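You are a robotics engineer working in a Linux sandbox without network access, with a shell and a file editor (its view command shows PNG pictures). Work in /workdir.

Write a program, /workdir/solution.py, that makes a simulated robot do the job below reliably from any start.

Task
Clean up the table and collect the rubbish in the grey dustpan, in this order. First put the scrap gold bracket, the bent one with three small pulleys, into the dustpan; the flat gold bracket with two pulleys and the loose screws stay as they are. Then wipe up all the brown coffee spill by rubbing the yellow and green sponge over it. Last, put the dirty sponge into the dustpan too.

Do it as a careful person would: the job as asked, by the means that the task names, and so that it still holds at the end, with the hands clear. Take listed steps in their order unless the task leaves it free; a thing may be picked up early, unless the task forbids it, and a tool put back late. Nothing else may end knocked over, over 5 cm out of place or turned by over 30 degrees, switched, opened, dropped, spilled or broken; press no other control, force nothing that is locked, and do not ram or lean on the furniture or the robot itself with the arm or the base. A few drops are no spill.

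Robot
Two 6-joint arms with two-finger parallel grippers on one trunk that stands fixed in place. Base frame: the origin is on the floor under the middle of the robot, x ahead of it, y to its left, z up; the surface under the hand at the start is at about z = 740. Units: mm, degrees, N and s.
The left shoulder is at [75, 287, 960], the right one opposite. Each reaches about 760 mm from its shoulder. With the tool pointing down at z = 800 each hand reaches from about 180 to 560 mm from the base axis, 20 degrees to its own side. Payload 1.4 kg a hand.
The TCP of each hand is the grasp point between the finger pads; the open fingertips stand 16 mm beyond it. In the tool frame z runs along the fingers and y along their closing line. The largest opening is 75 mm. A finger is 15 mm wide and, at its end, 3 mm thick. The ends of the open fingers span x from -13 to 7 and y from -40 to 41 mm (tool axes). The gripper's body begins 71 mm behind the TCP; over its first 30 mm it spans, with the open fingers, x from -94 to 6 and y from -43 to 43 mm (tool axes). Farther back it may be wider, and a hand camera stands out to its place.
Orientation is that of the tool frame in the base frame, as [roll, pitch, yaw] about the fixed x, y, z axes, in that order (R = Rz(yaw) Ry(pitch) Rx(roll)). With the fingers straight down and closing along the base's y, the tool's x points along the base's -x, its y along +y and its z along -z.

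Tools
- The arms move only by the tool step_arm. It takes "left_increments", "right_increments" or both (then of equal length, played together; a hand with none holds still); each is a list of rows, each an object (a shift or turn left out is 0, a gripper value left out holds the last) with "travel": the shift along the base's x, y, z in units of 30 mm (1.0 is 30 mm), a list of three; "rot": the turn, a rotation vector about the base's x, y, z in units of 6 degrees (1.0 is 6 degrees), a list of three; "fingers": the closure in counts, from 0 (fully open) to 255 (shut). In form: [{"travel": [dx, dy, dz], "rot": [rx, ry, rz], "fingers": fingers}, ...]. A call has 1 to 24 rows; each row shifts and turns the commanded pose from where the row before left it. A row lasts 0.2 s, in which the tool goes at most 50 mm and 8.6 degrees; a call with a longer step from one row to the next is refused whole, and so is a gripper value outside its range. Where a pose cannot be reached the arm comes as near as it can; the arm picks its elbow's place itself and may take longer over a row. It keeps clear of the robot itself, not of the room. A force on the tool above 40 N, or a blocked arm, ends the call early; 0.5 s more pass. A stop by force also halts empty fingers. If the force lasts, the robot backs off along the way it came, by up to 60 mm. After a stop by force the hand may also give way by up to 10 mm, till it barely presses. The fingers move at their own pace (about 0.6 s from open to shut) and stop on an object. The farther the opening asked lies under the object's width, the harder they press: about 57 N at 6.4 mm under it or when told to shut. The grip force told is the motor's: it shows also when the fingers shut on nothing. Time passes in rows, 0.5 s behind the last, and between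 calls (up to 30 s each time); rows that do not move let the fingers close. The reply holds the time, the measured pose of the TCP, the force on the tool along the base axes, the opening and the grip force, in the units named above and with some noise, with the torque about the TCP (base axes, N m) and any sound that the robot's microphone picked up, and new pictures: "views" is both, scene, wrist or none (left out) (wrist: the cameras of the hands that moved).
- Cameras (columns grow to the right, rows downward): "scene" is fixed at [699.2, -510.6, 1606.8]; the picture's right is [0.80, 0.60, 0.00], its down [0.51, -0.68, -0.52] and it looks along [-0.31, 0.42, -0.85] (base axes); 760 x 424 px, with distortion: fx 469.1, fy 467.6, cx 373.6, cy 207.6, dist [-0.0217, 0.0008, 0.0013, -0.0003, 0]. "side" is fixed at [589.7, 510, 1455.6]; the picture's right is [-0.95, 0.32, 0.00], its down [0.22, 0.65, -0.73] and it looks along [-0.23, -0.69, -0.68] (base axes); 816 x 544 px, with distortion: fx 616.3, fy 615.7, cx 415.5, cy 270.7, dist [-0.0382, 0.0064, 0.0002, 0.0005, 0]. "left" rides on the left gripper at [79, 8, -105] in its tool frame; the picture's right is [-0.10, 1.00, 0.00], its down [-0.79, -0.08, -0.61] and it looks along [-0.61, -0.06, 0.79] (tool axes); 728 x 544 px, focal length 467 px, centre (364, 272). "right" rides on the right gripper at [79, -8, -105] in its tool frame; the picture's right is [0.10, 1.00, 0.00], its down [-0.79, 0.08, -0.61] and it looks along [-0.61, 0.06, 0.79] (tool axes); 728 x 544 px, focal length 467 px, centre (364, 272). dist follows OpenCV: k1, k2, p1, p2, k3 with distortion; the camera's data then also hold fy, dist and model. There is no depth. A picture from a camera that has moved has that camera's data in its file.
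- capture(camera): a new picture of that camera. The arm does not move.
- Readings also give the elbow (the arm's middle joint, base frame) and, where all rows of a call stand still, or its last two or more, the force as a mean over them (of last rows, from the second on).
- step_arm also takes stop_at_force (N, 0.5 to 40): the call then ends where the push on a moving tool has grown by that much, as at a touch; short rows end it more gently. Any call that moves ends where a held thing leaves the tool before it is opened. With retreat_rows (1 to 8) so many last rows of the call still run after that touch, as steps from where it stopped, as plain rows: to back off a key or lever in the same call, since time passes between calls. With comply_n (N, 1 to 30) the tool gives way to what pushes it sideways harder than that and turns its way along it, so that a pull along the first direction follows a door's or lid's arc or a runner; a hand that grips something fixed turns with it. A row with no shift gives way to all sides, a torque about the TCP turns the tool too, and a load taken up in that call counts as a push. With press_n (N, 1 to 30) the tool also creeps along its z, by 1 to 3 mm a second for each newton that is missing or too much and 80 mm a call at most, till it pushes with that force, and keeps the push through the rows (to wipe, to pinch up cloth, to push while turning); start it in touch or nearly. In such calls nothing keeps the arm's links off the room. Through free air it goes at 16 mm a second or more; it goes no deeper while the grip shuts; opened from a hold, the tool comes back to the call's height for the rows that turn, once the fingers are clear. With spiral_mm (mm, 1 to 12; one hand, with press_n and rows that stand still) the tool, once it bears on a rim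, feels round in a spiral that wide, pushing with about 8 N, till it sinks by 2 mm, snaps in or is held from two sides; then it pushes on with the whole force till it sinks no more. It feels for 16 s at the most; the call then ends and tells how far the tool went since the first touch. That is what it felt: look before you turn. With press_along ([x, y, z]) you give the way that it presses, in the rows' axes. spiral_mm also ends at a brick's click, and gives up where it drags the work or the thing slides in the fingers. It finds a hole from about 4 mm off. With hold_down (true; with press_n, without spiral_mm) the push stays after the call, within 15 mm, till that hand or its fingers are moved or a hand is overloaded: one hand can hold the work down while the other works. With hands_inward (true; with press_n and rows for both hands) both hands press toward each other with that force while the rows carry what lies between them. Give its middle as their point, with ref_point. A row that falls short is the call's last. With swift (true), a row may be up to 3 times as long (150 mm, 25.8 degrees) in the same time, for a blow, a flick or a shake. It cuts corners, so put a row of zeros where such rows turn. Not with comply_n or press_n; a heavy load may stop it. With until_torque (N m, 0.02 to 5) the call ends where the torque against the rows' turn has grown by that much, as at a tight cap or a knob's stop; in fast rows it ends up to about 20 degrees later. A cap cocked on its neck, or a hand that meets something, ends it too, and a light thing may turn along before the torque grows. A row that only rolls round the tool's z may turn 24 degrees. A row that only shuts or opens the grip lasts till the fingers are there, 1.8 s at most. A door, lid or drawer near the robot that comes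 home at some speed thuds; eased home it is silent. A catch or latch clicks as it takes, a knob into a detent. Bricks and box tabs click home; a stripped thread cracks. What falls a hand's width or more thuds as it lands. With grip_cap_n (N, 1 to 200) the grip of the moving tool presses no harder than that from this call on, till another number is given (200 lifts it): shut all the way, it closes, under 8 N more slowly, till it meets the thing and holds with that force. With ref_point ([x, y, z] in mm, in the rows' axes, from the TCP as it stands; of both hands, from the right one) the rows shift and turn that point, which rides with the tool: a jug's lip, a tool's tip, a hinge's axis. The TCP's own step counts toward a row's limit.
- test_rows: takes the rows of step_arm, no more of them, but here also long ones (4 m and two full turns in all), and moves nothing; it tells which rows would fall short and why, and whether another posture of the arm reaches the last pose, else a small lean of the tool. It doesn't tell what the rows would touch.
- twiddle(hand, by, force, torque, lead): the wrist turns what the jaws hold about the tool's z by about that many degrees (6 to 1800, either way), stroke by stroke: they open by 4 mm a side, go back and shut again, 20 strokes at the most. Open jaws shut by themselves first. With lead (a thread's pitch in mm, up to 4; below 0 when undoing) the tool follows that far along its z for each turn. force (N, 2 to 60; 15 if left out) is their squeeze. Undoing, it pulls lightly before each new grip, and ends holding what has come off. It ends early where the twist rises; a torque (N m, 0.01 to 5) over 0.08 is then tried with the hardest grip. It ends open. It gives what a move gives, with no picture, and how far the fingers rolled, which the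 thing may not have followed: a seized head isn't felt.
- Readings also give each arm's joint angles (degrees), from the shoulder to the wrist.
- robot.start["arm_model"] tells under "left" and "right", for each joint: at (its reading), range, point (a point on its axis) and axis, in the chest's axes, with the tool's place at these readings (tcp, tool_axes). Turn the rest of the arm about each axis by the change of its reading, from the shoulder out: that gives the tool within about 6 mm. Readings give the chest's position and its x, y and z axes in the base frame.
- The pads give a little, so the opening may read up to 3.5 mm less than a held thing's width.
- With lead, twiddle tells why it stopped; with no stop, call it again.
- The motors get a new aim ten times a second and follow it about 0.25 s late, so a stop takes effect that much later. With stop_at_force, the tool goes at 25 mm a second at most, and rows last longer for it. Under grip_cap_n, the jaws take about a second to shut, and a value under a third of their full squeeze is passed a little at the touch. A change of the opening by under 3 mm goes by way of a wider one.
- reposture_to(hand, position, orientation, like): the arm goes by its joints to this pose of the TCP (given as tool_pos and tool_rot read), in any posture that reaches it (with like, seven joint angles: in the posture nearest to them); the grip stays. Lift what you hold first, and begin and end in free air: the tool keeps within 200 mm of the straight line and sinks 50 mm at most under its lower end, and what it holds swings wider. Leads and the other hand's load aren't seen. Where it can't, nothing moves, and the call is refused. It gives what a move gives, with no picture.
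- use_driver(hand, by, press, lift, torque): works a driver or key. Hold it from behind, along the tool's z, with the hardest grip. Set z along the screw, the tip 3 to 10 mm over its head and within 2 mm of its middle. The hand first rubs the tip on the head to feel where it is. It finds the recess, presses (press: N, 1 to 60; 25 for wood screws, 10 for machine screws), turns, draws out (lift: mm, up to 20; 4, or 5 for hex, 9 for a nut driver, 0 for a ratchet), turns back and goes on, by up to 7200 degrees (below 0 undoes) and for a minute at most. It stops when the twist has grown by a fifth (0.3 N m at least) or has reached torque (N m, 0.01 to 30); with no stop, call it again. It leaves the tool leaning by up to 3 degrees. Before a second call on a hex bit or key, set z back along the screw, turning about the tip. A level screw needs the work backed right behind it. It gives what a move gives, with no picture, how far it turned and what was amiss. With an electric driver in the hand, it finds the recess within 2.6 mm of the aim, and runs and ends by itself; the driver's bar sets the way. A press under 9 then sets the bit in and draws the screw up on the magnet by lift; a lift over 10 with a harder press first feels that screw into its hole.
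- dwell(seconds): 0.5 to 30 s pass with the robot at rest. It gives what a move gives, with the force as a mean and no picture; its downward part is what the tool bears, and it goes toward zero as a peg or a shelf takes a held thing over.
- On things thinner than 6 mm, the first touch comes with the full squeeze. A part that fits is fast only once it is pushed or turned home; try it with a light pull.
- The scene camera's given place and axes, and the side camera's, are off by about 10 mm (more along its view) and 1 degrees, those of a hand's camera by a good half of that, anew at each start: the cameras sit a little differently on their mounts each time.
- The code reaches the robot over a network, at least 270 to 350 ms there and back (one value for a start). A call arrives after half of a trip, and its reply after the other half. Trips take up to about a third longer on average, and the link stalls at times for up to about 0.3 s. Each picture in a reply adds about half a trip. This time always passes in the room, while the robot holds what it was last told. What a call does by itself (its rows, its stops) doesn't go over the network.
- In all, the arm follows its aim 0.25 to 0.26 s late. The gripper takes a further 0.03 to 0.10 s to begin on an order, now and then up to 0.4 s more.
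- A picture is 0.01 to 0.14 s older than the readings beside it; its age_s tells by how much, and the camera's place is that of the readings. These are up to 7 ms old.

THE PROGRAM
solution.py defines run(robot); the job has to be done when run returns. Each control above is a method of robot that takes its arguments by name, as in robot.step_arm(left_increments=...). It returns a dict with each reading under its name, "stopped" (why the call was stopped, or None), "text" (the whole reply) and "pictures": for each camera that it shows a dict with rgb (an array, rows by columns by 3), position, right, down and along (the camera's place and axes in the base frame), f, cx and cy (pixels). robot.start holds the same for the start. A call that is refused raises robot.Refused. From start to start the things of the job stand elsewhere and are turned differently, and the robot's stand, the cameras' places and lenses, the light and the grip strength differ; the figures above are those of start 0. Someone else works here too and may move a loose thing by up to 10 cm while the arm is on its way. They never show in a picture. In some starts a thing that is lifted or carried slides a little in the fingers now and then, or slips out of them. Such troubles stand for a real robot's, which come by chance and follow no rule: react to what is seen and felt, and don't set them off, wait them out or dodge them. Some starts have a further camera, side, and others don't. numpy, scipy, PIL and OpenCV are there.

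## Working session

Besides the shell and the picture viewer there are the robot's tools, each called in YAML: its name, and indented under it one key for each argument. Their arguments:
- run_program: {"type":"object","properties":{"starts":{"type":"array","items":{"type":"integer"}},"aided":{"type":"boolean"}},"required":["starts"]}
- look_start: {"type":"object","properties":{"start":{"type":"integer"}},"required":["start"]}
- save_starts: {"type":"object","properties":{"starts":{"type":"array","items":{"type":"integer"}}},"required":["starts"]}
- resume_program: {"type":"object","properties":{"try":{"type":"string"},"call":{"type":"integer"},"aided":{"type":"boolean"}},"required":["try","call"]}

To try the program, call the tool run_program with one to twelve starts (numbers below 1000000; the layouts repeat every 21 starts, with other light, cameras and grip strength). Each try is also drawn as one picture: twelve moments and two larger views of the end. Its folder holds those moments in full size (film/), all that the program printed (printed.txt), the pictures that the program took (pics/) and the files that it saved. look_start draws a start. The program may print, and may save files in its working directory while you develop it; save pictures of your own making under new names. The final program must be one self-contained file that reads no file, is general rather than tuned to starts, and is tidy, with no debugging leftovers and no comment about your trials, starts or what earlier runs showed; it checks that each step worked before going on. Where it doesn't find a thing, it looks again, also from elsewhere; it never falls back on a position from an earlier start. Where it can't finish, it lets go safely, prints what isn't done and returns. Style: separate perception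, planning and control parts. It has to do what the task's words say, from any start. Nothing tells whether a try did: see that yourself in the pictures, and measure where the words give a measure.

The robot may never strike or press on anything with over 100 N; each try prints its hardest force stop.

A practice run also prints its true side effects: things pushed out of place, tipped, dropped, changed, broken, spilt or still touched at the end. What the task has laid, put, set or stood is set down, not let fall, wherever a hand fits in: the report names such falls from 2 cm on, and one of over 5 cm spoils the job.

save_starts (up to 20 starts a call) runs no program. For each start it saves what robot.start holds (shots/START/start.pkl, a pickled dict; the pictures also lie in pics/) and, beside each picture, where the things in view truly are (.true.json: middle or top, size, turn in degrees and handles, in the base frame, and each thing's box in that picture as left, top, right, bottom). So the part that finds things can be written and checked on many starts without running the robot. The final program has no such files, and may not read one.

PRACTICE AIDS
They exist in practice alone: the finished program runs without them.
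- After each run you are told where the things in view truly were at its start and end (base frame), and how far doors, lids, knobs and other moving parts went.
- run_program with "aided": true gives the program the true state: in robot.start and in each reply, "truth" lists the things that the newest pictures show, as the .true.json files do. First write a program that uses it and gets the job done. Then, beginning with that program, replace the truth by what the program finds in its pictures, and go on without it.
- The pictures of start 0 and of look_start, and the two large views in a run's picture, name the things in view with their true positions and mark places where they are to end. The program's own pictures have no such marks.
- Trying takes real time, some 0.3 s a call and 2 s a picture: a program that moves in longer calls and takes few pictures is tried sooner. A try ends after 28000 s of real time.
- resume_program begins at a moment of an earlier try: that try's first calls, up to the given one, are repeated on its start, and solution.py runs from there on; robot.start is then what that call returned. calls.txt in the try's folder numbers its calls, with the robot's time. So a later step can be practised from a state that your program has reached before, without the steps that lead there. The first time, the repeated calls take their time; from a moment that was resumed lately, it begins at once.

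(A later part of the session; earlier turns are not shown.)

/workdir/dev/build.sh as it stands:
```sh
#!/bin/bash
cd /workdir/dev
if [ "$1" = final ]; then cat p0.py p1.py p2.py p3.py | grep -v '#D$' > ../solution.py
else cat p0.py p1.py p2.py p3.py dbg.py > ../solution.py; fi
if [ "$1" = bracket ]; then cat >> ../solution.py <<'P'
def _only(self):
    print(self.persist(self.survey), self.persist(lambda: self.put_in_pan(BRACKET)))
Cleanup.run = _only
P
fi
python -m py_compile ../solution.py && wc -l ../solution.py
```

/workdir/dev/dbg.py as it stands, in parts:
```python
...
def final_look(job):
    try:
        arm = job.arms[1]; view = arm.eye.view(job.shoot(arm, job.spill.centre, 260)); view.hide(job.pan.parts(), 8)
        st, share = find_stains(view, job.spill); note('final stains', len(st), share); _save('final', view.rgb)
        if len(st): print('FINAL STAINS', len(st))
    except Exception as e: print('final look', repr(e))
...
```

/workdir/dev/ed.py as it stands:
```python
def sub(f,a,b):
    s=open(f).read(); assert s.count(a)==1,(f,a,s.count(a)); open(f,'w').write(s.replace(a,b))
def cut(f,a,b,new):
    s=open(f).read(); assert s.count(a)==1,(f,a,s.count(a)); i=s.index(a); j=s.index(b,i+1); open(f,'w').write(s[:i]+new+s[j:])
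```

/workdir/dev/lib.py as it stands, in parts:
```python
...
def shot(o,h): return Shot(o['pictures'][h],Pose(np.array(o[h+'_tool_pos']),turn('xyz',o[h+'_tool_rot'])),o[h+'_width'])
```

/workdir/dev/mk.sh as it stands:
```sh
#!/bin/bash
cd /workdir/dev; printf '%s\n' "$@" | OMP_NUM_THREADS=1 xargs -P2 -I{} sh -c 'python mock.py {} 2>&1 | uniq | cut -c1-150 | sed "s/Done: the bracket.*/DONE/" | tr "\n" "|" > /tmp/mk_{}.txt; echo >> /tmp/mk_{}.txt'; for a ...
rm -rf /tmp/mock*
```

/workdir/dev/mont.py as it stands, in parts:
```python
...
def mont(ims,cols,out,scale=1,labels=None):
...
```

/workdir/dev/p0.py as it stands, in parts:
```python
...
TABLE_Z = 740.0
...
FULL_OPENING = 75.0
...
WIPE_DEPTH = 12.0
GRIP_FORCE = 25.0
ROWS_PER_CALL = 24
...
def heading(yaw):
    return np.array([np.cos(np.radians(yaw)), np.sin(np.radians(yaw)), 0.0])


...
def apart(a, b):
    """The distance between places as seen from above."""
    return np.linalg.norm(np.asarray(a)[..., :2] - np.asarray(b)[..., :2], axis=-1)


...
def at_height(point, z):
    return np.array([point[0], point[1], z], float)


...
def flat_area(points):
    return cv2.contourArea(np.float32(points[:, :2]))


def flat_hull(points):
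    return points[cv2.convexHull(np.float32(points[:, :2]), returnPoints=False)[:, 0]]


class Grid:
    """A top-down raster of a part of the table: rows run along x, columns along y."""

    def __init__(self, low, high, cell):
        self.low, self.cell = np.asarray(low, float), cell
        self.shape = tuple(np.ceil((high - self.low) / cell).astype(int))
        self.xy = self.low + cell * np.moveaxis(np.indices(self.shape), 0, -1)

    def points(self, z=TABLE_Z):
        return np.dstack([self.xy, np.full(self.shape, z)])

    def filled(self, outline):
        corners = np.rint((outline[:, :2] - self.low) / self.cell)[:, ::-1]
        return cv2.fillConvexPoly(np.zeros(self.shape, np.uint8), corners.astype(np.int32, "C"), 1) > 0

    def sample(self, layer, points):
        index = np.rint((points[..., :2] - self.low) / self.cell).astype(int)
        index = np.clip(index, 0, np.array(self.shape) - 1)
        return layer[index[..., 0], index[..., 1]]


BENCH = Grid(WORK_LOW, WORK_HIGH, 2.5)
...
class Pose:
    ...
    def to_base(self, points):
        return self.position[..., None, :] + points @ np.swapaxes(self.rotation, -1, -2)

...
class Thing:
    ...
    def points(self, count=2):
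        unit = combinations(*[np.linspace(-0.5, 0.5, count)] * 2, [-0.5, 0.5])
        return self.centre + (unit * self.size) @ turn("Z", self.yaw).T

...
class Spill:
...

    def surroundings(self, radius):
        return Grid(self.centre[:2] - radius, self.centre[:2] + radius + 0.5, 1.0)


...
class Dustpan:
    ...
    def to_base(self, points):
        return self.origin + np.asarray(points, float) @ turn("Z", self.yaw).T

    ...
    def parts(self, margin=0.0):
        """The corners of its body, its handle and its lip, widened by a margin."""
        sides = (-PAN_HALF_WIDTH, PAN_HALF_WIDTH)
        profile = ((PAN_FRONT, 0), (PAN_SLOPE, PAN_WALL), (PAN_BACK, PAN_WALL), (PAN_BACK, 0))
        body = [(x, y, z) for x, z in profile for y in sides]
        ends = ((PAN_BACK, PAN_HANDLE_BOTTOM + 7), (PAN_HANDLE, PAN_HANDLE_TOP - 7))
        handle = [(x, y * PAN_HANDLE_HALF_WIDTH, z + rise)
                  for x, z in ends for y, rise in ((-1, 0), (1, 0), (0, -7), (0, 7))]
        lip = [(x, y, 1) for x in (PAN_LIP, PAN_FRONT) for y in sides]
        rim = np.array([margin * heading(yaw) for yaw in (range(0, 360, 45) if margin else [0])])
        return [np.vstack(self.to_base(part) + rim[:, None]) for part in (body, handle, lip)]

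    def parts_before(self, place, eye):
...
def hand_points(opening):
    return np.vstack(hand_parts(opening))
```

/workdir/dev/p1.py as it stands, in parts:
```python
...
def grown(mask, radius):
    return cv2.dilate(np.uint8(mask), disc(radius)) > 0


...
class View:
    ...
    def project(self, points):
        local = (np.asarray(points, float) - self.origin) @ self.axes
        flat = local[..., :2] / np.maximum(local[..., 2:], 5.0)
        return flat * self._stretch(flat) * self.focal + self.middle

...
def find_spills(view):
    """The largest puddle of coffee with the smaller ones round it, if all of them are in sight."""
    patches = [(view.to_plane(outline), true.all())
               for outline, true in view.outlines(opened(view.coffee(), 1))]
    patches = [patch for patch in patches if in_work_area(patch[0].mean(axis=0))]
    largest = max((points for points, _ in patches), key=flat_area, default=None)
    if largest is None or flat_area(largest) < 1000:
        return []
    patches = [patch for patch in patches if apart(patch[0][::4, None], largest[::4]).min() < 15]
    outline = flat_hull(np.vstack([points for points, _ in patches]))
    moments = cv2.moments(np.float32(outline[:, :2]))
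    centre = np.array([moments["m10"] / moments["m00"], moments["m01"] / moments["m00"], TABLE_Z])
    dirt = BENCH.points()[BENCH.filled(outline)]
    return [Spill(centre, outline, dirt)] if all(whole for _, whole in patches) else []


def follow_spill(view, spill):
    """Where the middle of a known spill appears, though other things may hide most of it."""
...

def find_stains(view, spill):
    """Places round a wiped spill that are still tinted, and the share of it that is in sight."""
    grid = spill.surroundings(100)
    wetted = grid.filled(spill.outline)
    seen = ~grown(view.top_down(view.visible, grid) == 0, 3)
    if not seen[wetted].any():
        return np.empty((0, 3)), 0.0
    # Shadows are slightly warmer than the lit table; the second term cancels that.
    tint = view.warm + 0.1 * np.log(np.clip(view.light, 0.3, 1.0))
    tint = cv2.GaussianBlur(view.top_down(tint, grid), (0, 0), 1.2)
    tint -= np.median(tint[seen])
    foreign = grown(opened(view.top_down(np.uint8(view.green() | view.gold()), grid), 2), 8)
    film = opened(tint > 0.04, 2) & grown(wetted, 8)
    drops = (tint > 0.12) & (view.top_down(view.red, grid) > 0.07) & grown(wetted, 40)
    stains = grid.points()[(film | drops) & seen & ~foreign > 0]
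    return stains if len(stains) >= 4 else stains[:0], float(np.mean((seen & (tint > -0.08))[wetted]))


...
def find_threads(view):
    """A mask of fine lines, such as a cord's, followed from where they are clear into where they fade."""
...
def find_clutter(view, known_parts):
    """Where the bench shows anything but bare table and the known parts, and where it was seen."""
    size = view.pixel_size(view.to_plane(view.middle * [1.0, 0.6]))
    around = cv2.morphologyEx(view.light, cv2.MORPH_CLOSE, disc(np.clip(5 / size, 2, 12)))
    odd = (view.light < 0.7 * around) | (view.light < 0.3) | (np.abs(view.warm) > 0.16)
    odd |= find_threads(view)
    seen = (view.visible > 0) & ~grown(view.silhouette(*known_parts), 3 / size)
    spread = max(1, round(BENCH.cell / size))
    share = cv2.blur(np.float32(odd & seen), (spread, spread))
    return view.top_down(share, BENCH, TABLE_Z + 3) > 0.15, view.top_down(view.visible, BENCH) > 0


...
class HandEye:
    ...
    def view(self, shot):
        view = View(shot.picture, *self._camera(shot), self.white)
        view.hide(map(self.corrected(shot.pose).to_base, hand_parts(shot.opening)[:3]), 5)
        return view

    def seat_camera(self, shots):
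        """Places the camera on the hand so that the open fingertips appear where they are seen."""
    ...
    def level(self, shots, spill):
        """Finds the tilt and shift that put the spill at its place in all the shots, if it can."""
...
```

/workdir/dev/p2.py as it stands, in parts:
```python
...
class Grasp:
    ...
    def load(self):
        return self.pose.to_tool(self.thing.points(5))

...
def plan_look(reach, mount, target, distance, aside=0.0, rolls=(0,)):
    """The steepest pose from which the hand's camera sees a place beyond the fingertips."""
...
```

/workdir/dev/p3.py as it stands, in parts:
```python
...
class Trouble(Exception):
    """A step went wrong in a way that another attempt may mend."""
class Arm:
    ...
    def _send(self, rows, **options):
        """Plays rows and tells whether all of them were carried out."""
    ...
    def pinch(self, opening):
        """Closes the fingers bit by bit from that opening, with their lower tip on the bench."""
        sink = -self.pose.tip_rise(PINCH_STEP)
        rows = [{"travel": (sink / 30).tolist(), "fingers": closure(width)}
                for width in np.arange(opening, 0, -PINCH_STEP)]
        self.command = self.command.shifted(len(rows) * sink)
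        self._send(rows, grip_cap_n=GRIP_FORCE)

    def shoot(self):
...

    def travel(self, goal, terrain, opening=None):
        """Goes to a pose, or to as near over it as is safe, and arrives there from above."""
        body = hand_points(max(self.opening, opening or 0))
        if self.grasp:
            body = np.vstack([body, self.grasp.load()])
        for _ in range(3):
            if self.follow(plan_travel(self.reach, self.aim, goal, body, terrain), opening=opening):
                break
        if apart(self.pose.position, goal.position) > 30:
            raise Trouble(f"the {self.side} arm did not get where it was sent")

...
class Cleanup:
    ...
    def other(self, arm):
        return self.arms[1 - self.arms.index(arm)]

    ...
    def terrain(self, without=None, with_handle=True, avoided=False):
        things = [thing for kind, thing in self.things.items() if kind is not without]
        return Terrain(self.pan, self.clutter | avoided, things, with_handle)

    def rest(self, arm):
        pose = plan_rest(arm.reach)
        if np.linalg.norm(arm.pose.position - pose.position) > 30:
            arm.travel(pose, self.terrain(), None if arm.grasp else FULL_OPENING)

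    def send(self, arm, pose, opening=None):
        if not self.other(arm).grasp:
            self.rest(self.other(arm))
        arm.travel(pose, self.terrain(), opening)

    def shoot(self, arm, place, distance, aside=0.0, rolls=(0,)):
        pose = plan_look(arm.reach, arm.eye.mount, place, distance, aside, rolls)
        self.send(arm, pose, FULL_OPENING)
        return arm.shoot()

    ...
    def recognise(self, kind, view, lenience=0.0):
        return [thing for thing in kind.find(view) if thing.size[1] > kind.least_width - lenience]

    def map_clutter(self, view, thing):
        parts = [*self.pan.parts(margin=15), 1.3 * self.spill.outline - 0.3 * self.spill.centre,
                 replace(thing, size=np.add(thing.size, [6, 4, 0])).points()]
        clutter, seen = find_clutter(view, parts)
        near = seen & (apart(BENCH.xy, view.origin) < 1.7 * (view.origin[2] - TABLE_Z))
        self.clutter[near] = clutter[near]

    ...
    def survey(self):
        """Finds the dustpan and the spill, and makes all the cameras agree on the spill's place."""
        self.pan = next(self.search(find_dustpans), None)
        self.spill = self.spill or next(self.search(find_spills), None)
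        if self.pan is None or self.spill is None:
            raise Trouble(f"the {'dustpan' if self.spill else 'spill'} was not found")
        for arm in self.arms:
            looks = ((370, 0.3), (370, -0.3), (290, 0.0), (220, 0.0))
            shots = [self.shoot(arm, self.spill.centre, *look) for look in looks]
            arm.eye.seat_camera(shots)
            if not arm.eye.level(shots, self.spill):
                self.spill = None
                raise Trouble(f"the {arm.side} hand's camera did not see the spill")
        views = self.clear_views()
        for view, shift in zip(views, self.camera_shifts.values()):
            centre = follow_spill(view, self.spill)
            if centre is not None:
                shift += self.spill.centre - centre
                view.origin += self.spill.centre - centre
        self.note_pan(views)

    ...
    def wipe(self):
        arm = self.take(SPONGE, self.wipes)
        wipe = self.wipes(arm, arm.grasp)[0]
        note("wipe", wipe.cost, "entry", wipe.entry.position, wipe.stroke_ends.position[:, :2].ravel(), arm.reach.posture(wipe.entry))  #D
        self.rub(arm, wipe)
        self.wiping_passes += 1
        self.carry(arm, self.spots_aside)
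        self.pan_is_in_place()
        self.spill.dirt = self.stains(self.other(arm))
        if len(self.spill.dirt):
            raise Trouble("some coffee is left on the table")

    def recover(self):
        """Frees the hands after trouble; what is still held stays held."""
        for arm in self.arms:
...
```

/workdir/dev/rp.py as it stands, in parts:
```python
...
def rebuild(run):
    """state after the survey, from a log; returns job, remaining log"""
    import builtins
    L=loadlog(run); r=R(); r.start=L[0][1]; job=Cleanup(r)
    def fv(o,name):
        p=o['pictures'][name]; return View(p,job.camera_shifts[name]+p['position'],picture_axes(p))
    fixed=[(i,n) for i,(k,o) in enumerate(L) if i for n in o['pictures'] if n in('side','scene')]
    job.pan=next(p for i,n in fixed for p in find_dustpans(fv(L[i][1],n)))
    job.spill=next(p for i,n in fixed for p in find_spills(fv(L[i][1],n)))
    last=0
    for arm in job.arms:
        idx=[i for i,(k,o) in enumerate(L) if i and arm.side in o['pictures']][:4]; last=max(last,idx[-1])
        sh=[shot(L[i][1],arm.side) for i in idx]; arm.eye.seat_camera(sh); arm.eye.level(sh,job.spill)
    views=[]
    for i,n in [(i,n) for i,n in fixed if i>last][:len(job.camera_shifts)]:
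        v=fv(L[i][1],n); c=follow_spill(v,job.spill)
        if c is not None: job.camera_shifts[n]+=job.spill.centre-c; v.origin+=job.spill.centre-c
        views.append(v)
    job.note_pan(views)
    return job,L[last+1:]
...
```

View /workdir/dev/pics/a.png

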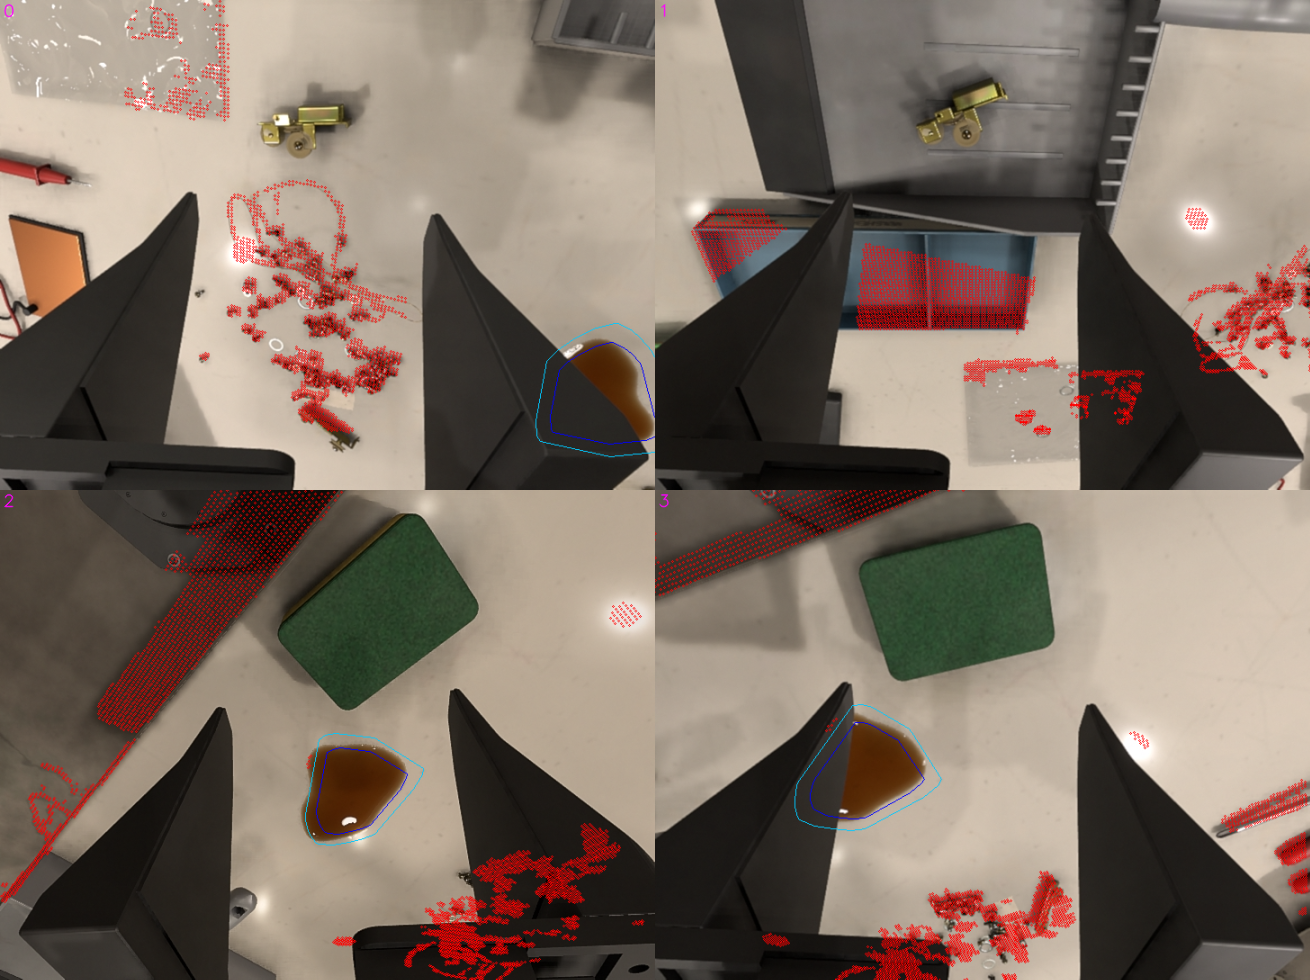

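```bash
cd /workdir/dev; mkdir -p bak/v025; cp p?.py dbg.py bak/v025/; python - <<'E'
from ed import *
sub('p0.py','GRIP_FORCE = 25.0','PINCH_FORCE, GRIP_FORCE = 6.0, 25.0')
sub('p0.py','''class Grid:
''','''def widened(corners, margin):
    """The corners of a convex part that has grown sideways by a margin."""
    rim = np.array([margin * heading(yaw) for yaw in range(0, 360, 45)])
    return np.vstack(corners + rim[:, None]) if margin else corners


class Grid:
''')
sub('p0.py','''        rim = np.array([margin * heading(yaw) for yaw in (range(0, 360, 45) if margin else [0])])
        return [np.vstack(self.to_base(part) + rim[:, None]) for part in (body, handle, lip)]
''','''        return [widened(self.to_base(part), margin) for part in (body, handle, lip)]
''')
sub('p0.py','''    def surroundings(self, radius):
''','''    @classmethod
    def around(cls, points):
        outline = flat_hull(points)
        moments = cv2.moments(np.float32(outline[:, :2]))
        middle = np.array([moments["m10"], moments["m01"]]) / moments["m00"]
        return cls(at_height(middle, TABLE_Z), outline, BENCH.points()[BENCH.filled(outline)])

    def surroundings(self, radius):
''')
sub('p1.py','''    outline = flat_hull(np.vstack([points for points, _ in patches]))
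    moments = cv2.moments(np.float32(outline[:, :2]))
    centre = np.array([moments["m10"] / moments["m00"], moments["m01"] / moments["m00"], TABLE_Z])
    dirt = BENCH.points()[BENCH.filled(outline)]
    return [Spill(centre, outline, dirt)] if all(whole for _, whole in patches) else []
''','''    outlines, whole = zip(*patches)
    return [Spill.around(np.vstack(outlines))] if all(whole) else []
''')
sub('p1.py','''def find_stains(view, spill):
''','''def complete_spill(view, spill):
    """A known spill with the outline that this view shows, if that is the fuller one."""
    centre = follow_spill(view, spill)
    seen = [Spill.around(other.outline + spill.centre - centre) for other in find_spills(view)
            if centre is not None and apart(other.centre, centre) < 30]
    return max([spill, *seen], key=lambda option: flat_area(option.outline))


def find_stains(view, spill):
''')
sub('p1.py','''    odd = (view.light < 0.7 * around) | (view.light < 0.3) | (np.abs(view.warm) > 0.16)
    odd |= find_threads(view)
''','''    coloured = (np.abs(view.warm) > 0.16) & (view.light < 1.0)
    odd = (view.light < 0.7 * around) | (view.light < 0.3) | coloured | find_threads(view)
''')
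sub('p3.py','''        self._send(rows, grip_cap_n=GRIP_FORCE)
''','''        self._send(rows, grip_cap_n=PINCH_FORCE)
''')
sub('p3.py','"""Closes the fingers bit by bit from that opening,','"""Closes the fingers gently from that opening,')
sub('p3.py','''            body = np.vstack([body, self.grasp.load()])
''','''            body, opening = np.vstack([body, self.grasp.load()]), None
''')
sub('p3.py','''        body = hand_points(max(self.opening, opening or 0))
        if self.grasp:
            body, opening = np.vstack([body, self.grasp.load()]), None
''','''        if self.grasp:
            body, opening = np.vstack([hand_points(self.opening), self.grasp.load()]), None
        else:
            body = hand_points(max(self.opening, opening))
''')
sub('p3.py','def travel(self, goal, terrain, opening=None):','def travel(self, goal, terrain, opening=FULL_OPENING):')
sub('p3.py','arm.travel(pose, self.terrain(), None if arm.grasp else FULL_OPENING)','arm.travel(pose, self.terrain())')
sub('p3.py','def send(self, arm, pose, opening=None):','def send(self, arm, pose, opening=FULL_OPENING):')
sub('p3.py','''        pose = plan_look(arm.reach, arm.eye.mount, place, distance, aside, rolls)
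        self.send(arm, pose, FULL_OPENING)
''','''        self.send(arm, plan_look(arm.reach, arm.eye.mount, place, distance, aside, rolls))
''')
sub('p3.py','1.3 * self.spill.outline - 0.3 * self.spill.centre,','widened(self.spill.outline, 20),')
sub('p3.py','''            arm.eye.seat_camera(shots)
''','''            arm.eye.seat_camera(shots)
            self.spill = complete_spill(arm.eye.view(shots[-1]), self.spill)
''')
sub('p3.py','''        if len(self.spill.dirt):
            raise Trouble("some coffee is left on the table")
''','''        if len(self.spill.dirt):
            stained = BENCH.filled(flat_hull(self.spill.dirt))
            self.clutter &= ~grown(stained, 6 * self.wiping_passes)
            raise Trouble("some coffee is left on the table")
''')
sub('dbg.py','''        arm = job.arms[1]; view''','''        arm = job.arms[0 if job.arms[1].grasp else 1]; view''')
sub('rp.py',"arm.eye.seat_camera(sh); ","arm.eye.seat_camera(sh); a0=flat_area(job.spill.outline); job.spill=complete_spill(arm.eye.view(sh[-1]),job.spill); job.areas=getattr(job,'areas',[a0])+[flat_area(job.spill.outline)]; ")
E
cat > g3.py <<'E'
from rp import *
import sys
from multiprocessing import Pool
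def one(run):
    job,L=rebuild(run); ims=[]; n=0
    for k,o in L:
        for arm in job.arms:
            if arm.side in o['pictures'] and o[arm.side+'_width']>70 and o[arm.side+'_tool_pos'][2]>835 and n<3:
                v=arm.eye.view(shot(o,arm.side))
                ths=job.recognise(BRACKET,v,5) if n<2 else job.recognise(SPONGE,v)
                if not ths: continue
                n+=1
                job.map_clutter(v,ths[0])
                im=o['pictures'][arm.side]['rgb'].copy()
                cv2.polylines(im,[np.int32(v.project(job.spill.outline))],True,(0,0,255),2)
                for u in np.int32(v.project(BENCH.points()[job.clutter])): cv2.circle(im,tuple(map(int,u)),2,(255,0,0))
    print(run,np.array(job.areas).round())
    return im
runs=[r.split('/')[-2] for r in sorted(glob.glob('/workdir/runs/02[2-5]*/log.pkl'))]
ims=Pool(8).map(one,runs)
mont(ims[-20:],5,'pics/a.png',0.42,runs[-20:])
E
python g3.py
```

```text
022_start55 [4486. 5154. 5154.]
023_start62 [4690. 4989. 5176.]
023_start59 [4492. 5034. 5034.]
025_start63 [4450. 4974. 4974.]
022_start56 [4633. 5413. 5413.]
024_start61 [4250. 5113. 5772.]
022_start52 [4565. 4842. 4842.]
024_start57 [4534. 5081. 5081.]
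025_start68 [4625. 5096. 5096.]
023_start57 [4534. 5086. 5086.]
024_start59 [4492. 5040. 5632.]
022_start54 [4180. 4843. 4872.]
025_start59 [4492. 5038. 5630.]
025_start64 [4561. 4657. 4907.]
022_start53 [4493. 4912. 4912.]
023_start60 [4572. 5079. 5133.]
025_start65 [4511. 4808. 4808.]
023_start58 [4462. 5023. 5274.]
023_start61 [4250. 5114. 5659.]
025_start66 [3989. 5020. 5020.]multiprocessing.pool.RemoteTraceback: 
"""
Traceback (most recent call last):
  File "/workdir/dev/g3.py", line 5, in one
    job,L=rebuild(run); ims=[]; n=0
          ~~~~~~~^^^^^
  File "/workdir/dev/rp.py", line 14, in rebuild
    idx=[i for i,(k,o) in enumerate(L) if i and arm.side in o['pictures']][:4]; last=max(last,idx[-1])
                                                                                              ~~~^^^^
IndexError: list index out of range
"""

The above exception was the direct cause of the following exception:

Traceback (most recent call last):
  File "/workdir/dev/g3.py", line 20, in <module>
    ims=Pool(8).map(one,runs)
IndexError: list index out of range
```

View /workdir/dev/pics/a.png

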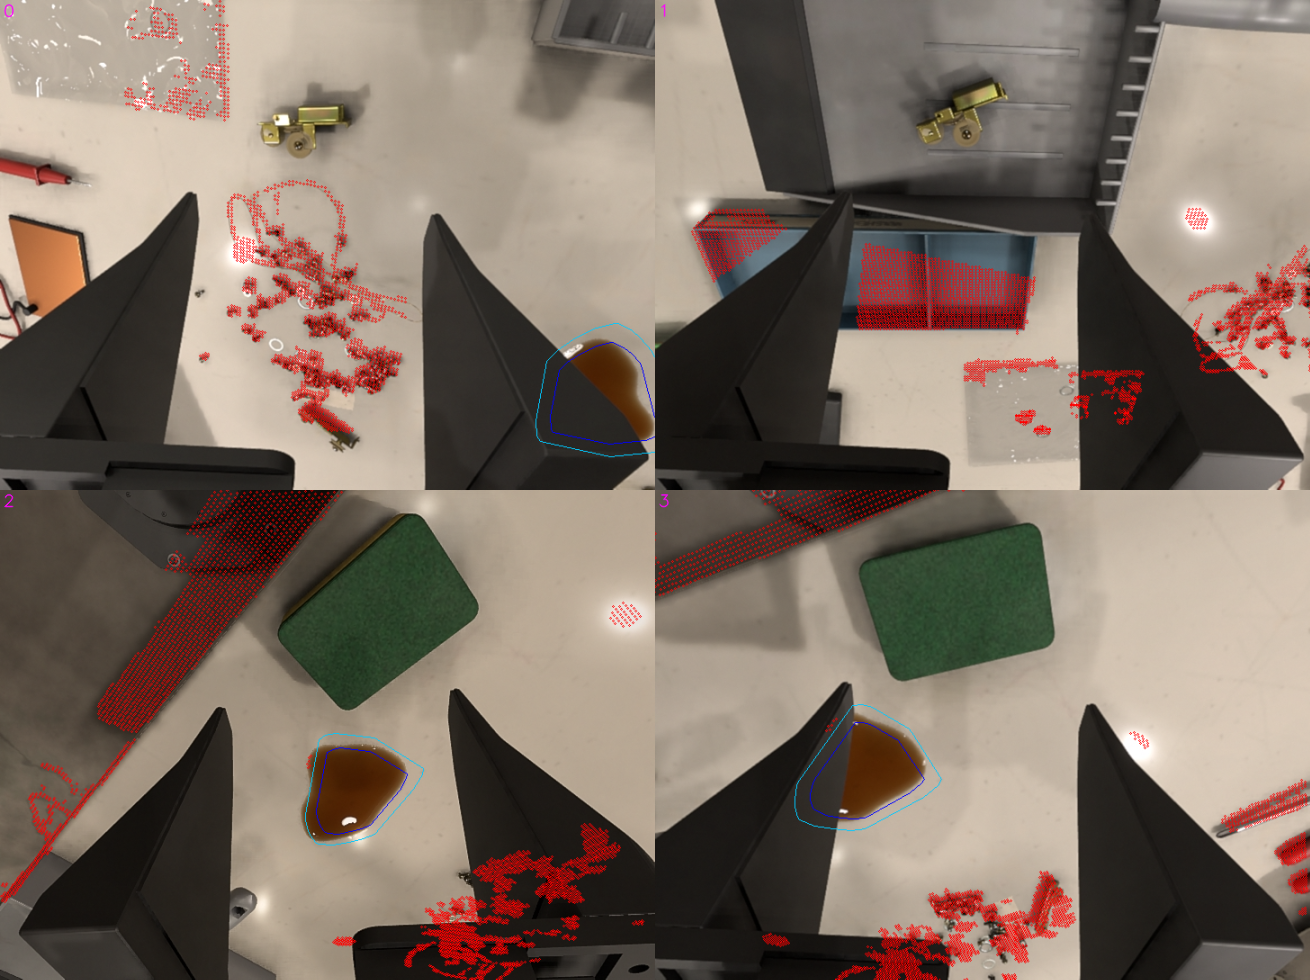

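```bash
cd /workdir/dev; python - <<'E'
from ed import *
cut('p1.py','def complete_spill(view, spill):','def find_stains(view, spill):','''def complete_spill(view, spill):
    """A known spill as this view shows it, if it shows more of it."""
    seen = [other for other in find_spills(view) if apart(other.centre, spill.centre) < 30]
    return max([spill, *seen], key=lambda option: flat_area(option.outline))


''')
sub('p3.py','''            self.spill = complete_spill(arm.eye.view(shots[-1]), self.spill)
''','')
sub('p3.py','''did not see the spill")
''','''did not see the spill")
            self.spill = complete_spill(arm.eye.view(shots[-1]), self.spill)
''')
sub('rp.py',"arm.eye.level(sh,job.spill)","pass")
sub('rp.py',"a0=","arm.eye.level(sh,job.spill); a0=")
E
grep -n -A8 'def complete_spill' p1.py; sed -i "s#'/workdir/runs/02\[2-5\]\*/log.pkl'))\]#'/workdir/runs/02[2-5]*/log.pkl')) if '022_start57' not in r]#" g3.py; python g3.py | tr '\n' ' '
```

```text
153:def complete_spill(view, spill):
154-    """A known spill as this view shows it, if it shows more of it."""
155-    seen = [other for other in find_spills(view) if apart(other.centre, spill.centre) < 30]
156-    return max([spill, *seen], key=lambda option: flat_area(option.outline))
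157-
158-
159-def find_stains(view, spill):
160-    """Places round a wiped spill that are still tinted, and the share of it that is in sight."""
161-    grid = spill.surroundings(100)
022_start56 [4633. 5290. 5290.] 024_start61 [4250. 5095. 5495.] 022_start52 [4565. 4919. 4919.] 025_start59 [4492. 4990. 5309.] 022_start54 [4180. 4850. 5007.] 025_start63 [4450. 4938. 4938.] 022_start53 [4493. 4964. 4964.] 023_start60 [4572. 5003. 5098.] 025_start65 [4511. 4894. 4894.] 022_start55 [4486. 5068. 5068.] 024_start57 [4534. 5006. 5006.] 025_start64 [4561. 4742. 4997.] 023_start59 [4492. 4987. 4987.] 023_start61 [4250. 5101. 5417.] 025_start68 [4625. 4976. 4979.] 023_start57 [4534. 5015. 5015.] 023_start62 [4690. 4994. 5055.] 025_start66 [3989. 5095. 5095.] 023_start58 [4462. 5072. 5072.] 024_start59 [4492. 4992. 5312.] 
```

View /workdir/dev/pics/a.png

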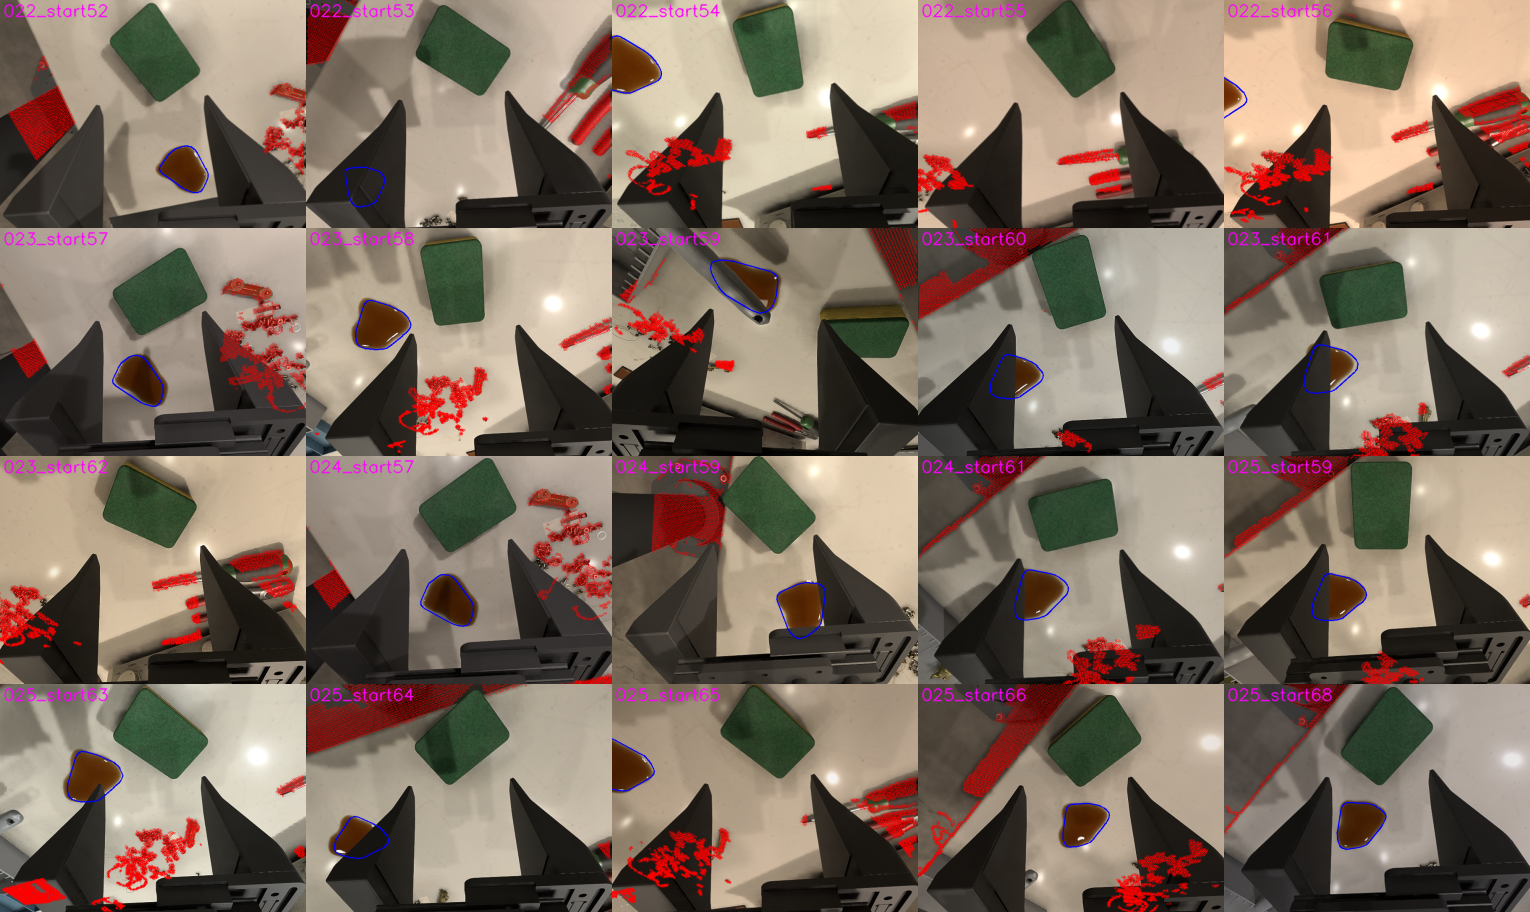

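```bash
cd /workdir/dev; ./build.sh; ./mk.sh 1 2:slipB,moveS 3:slipW 5:panNear 2>&1 | tail -20 | cut -c1-260
```

```text
1787 ../solution.py
== 1|DONE|  calls 192 dirt 0 {'B': ([ 42., -72.]), 'S': ([44., 19.])} fall {'B': 5, 'S': 5} panhits 0 unused set() 14s|
== 2:slipB,moveS|TROUBLE the right arm was stopped: the held thing left the tool|TROUBLE the bracket is not in the hand|TROUBLE the sponge is no longer where it was seen|DONE|  calls 253 dirt 0 {'B': ([44., 49.]), 'S': ([ 47., -40.])} fall {'B': 5, 'S': 5} pan
== 3:slipW|TROUBLE the right arm was stopped: the held thing left the tool|DONE|  calls 203 dirt 0 {'B': ([46., 58.]), 'S': ([ 46., -40.])} fall {'B': 5, 'S': 5} panhits 0 unused set() 28s|
== 5:panNear|TROUBLE some coffee is left on the table|DONE|  calls 408 dirt 0 {'B': ([ 46., -72.]), 'S': ([46., 20.])} fall {'B': 5, 'S': 5} panhits 118 unused set() 22s|
```

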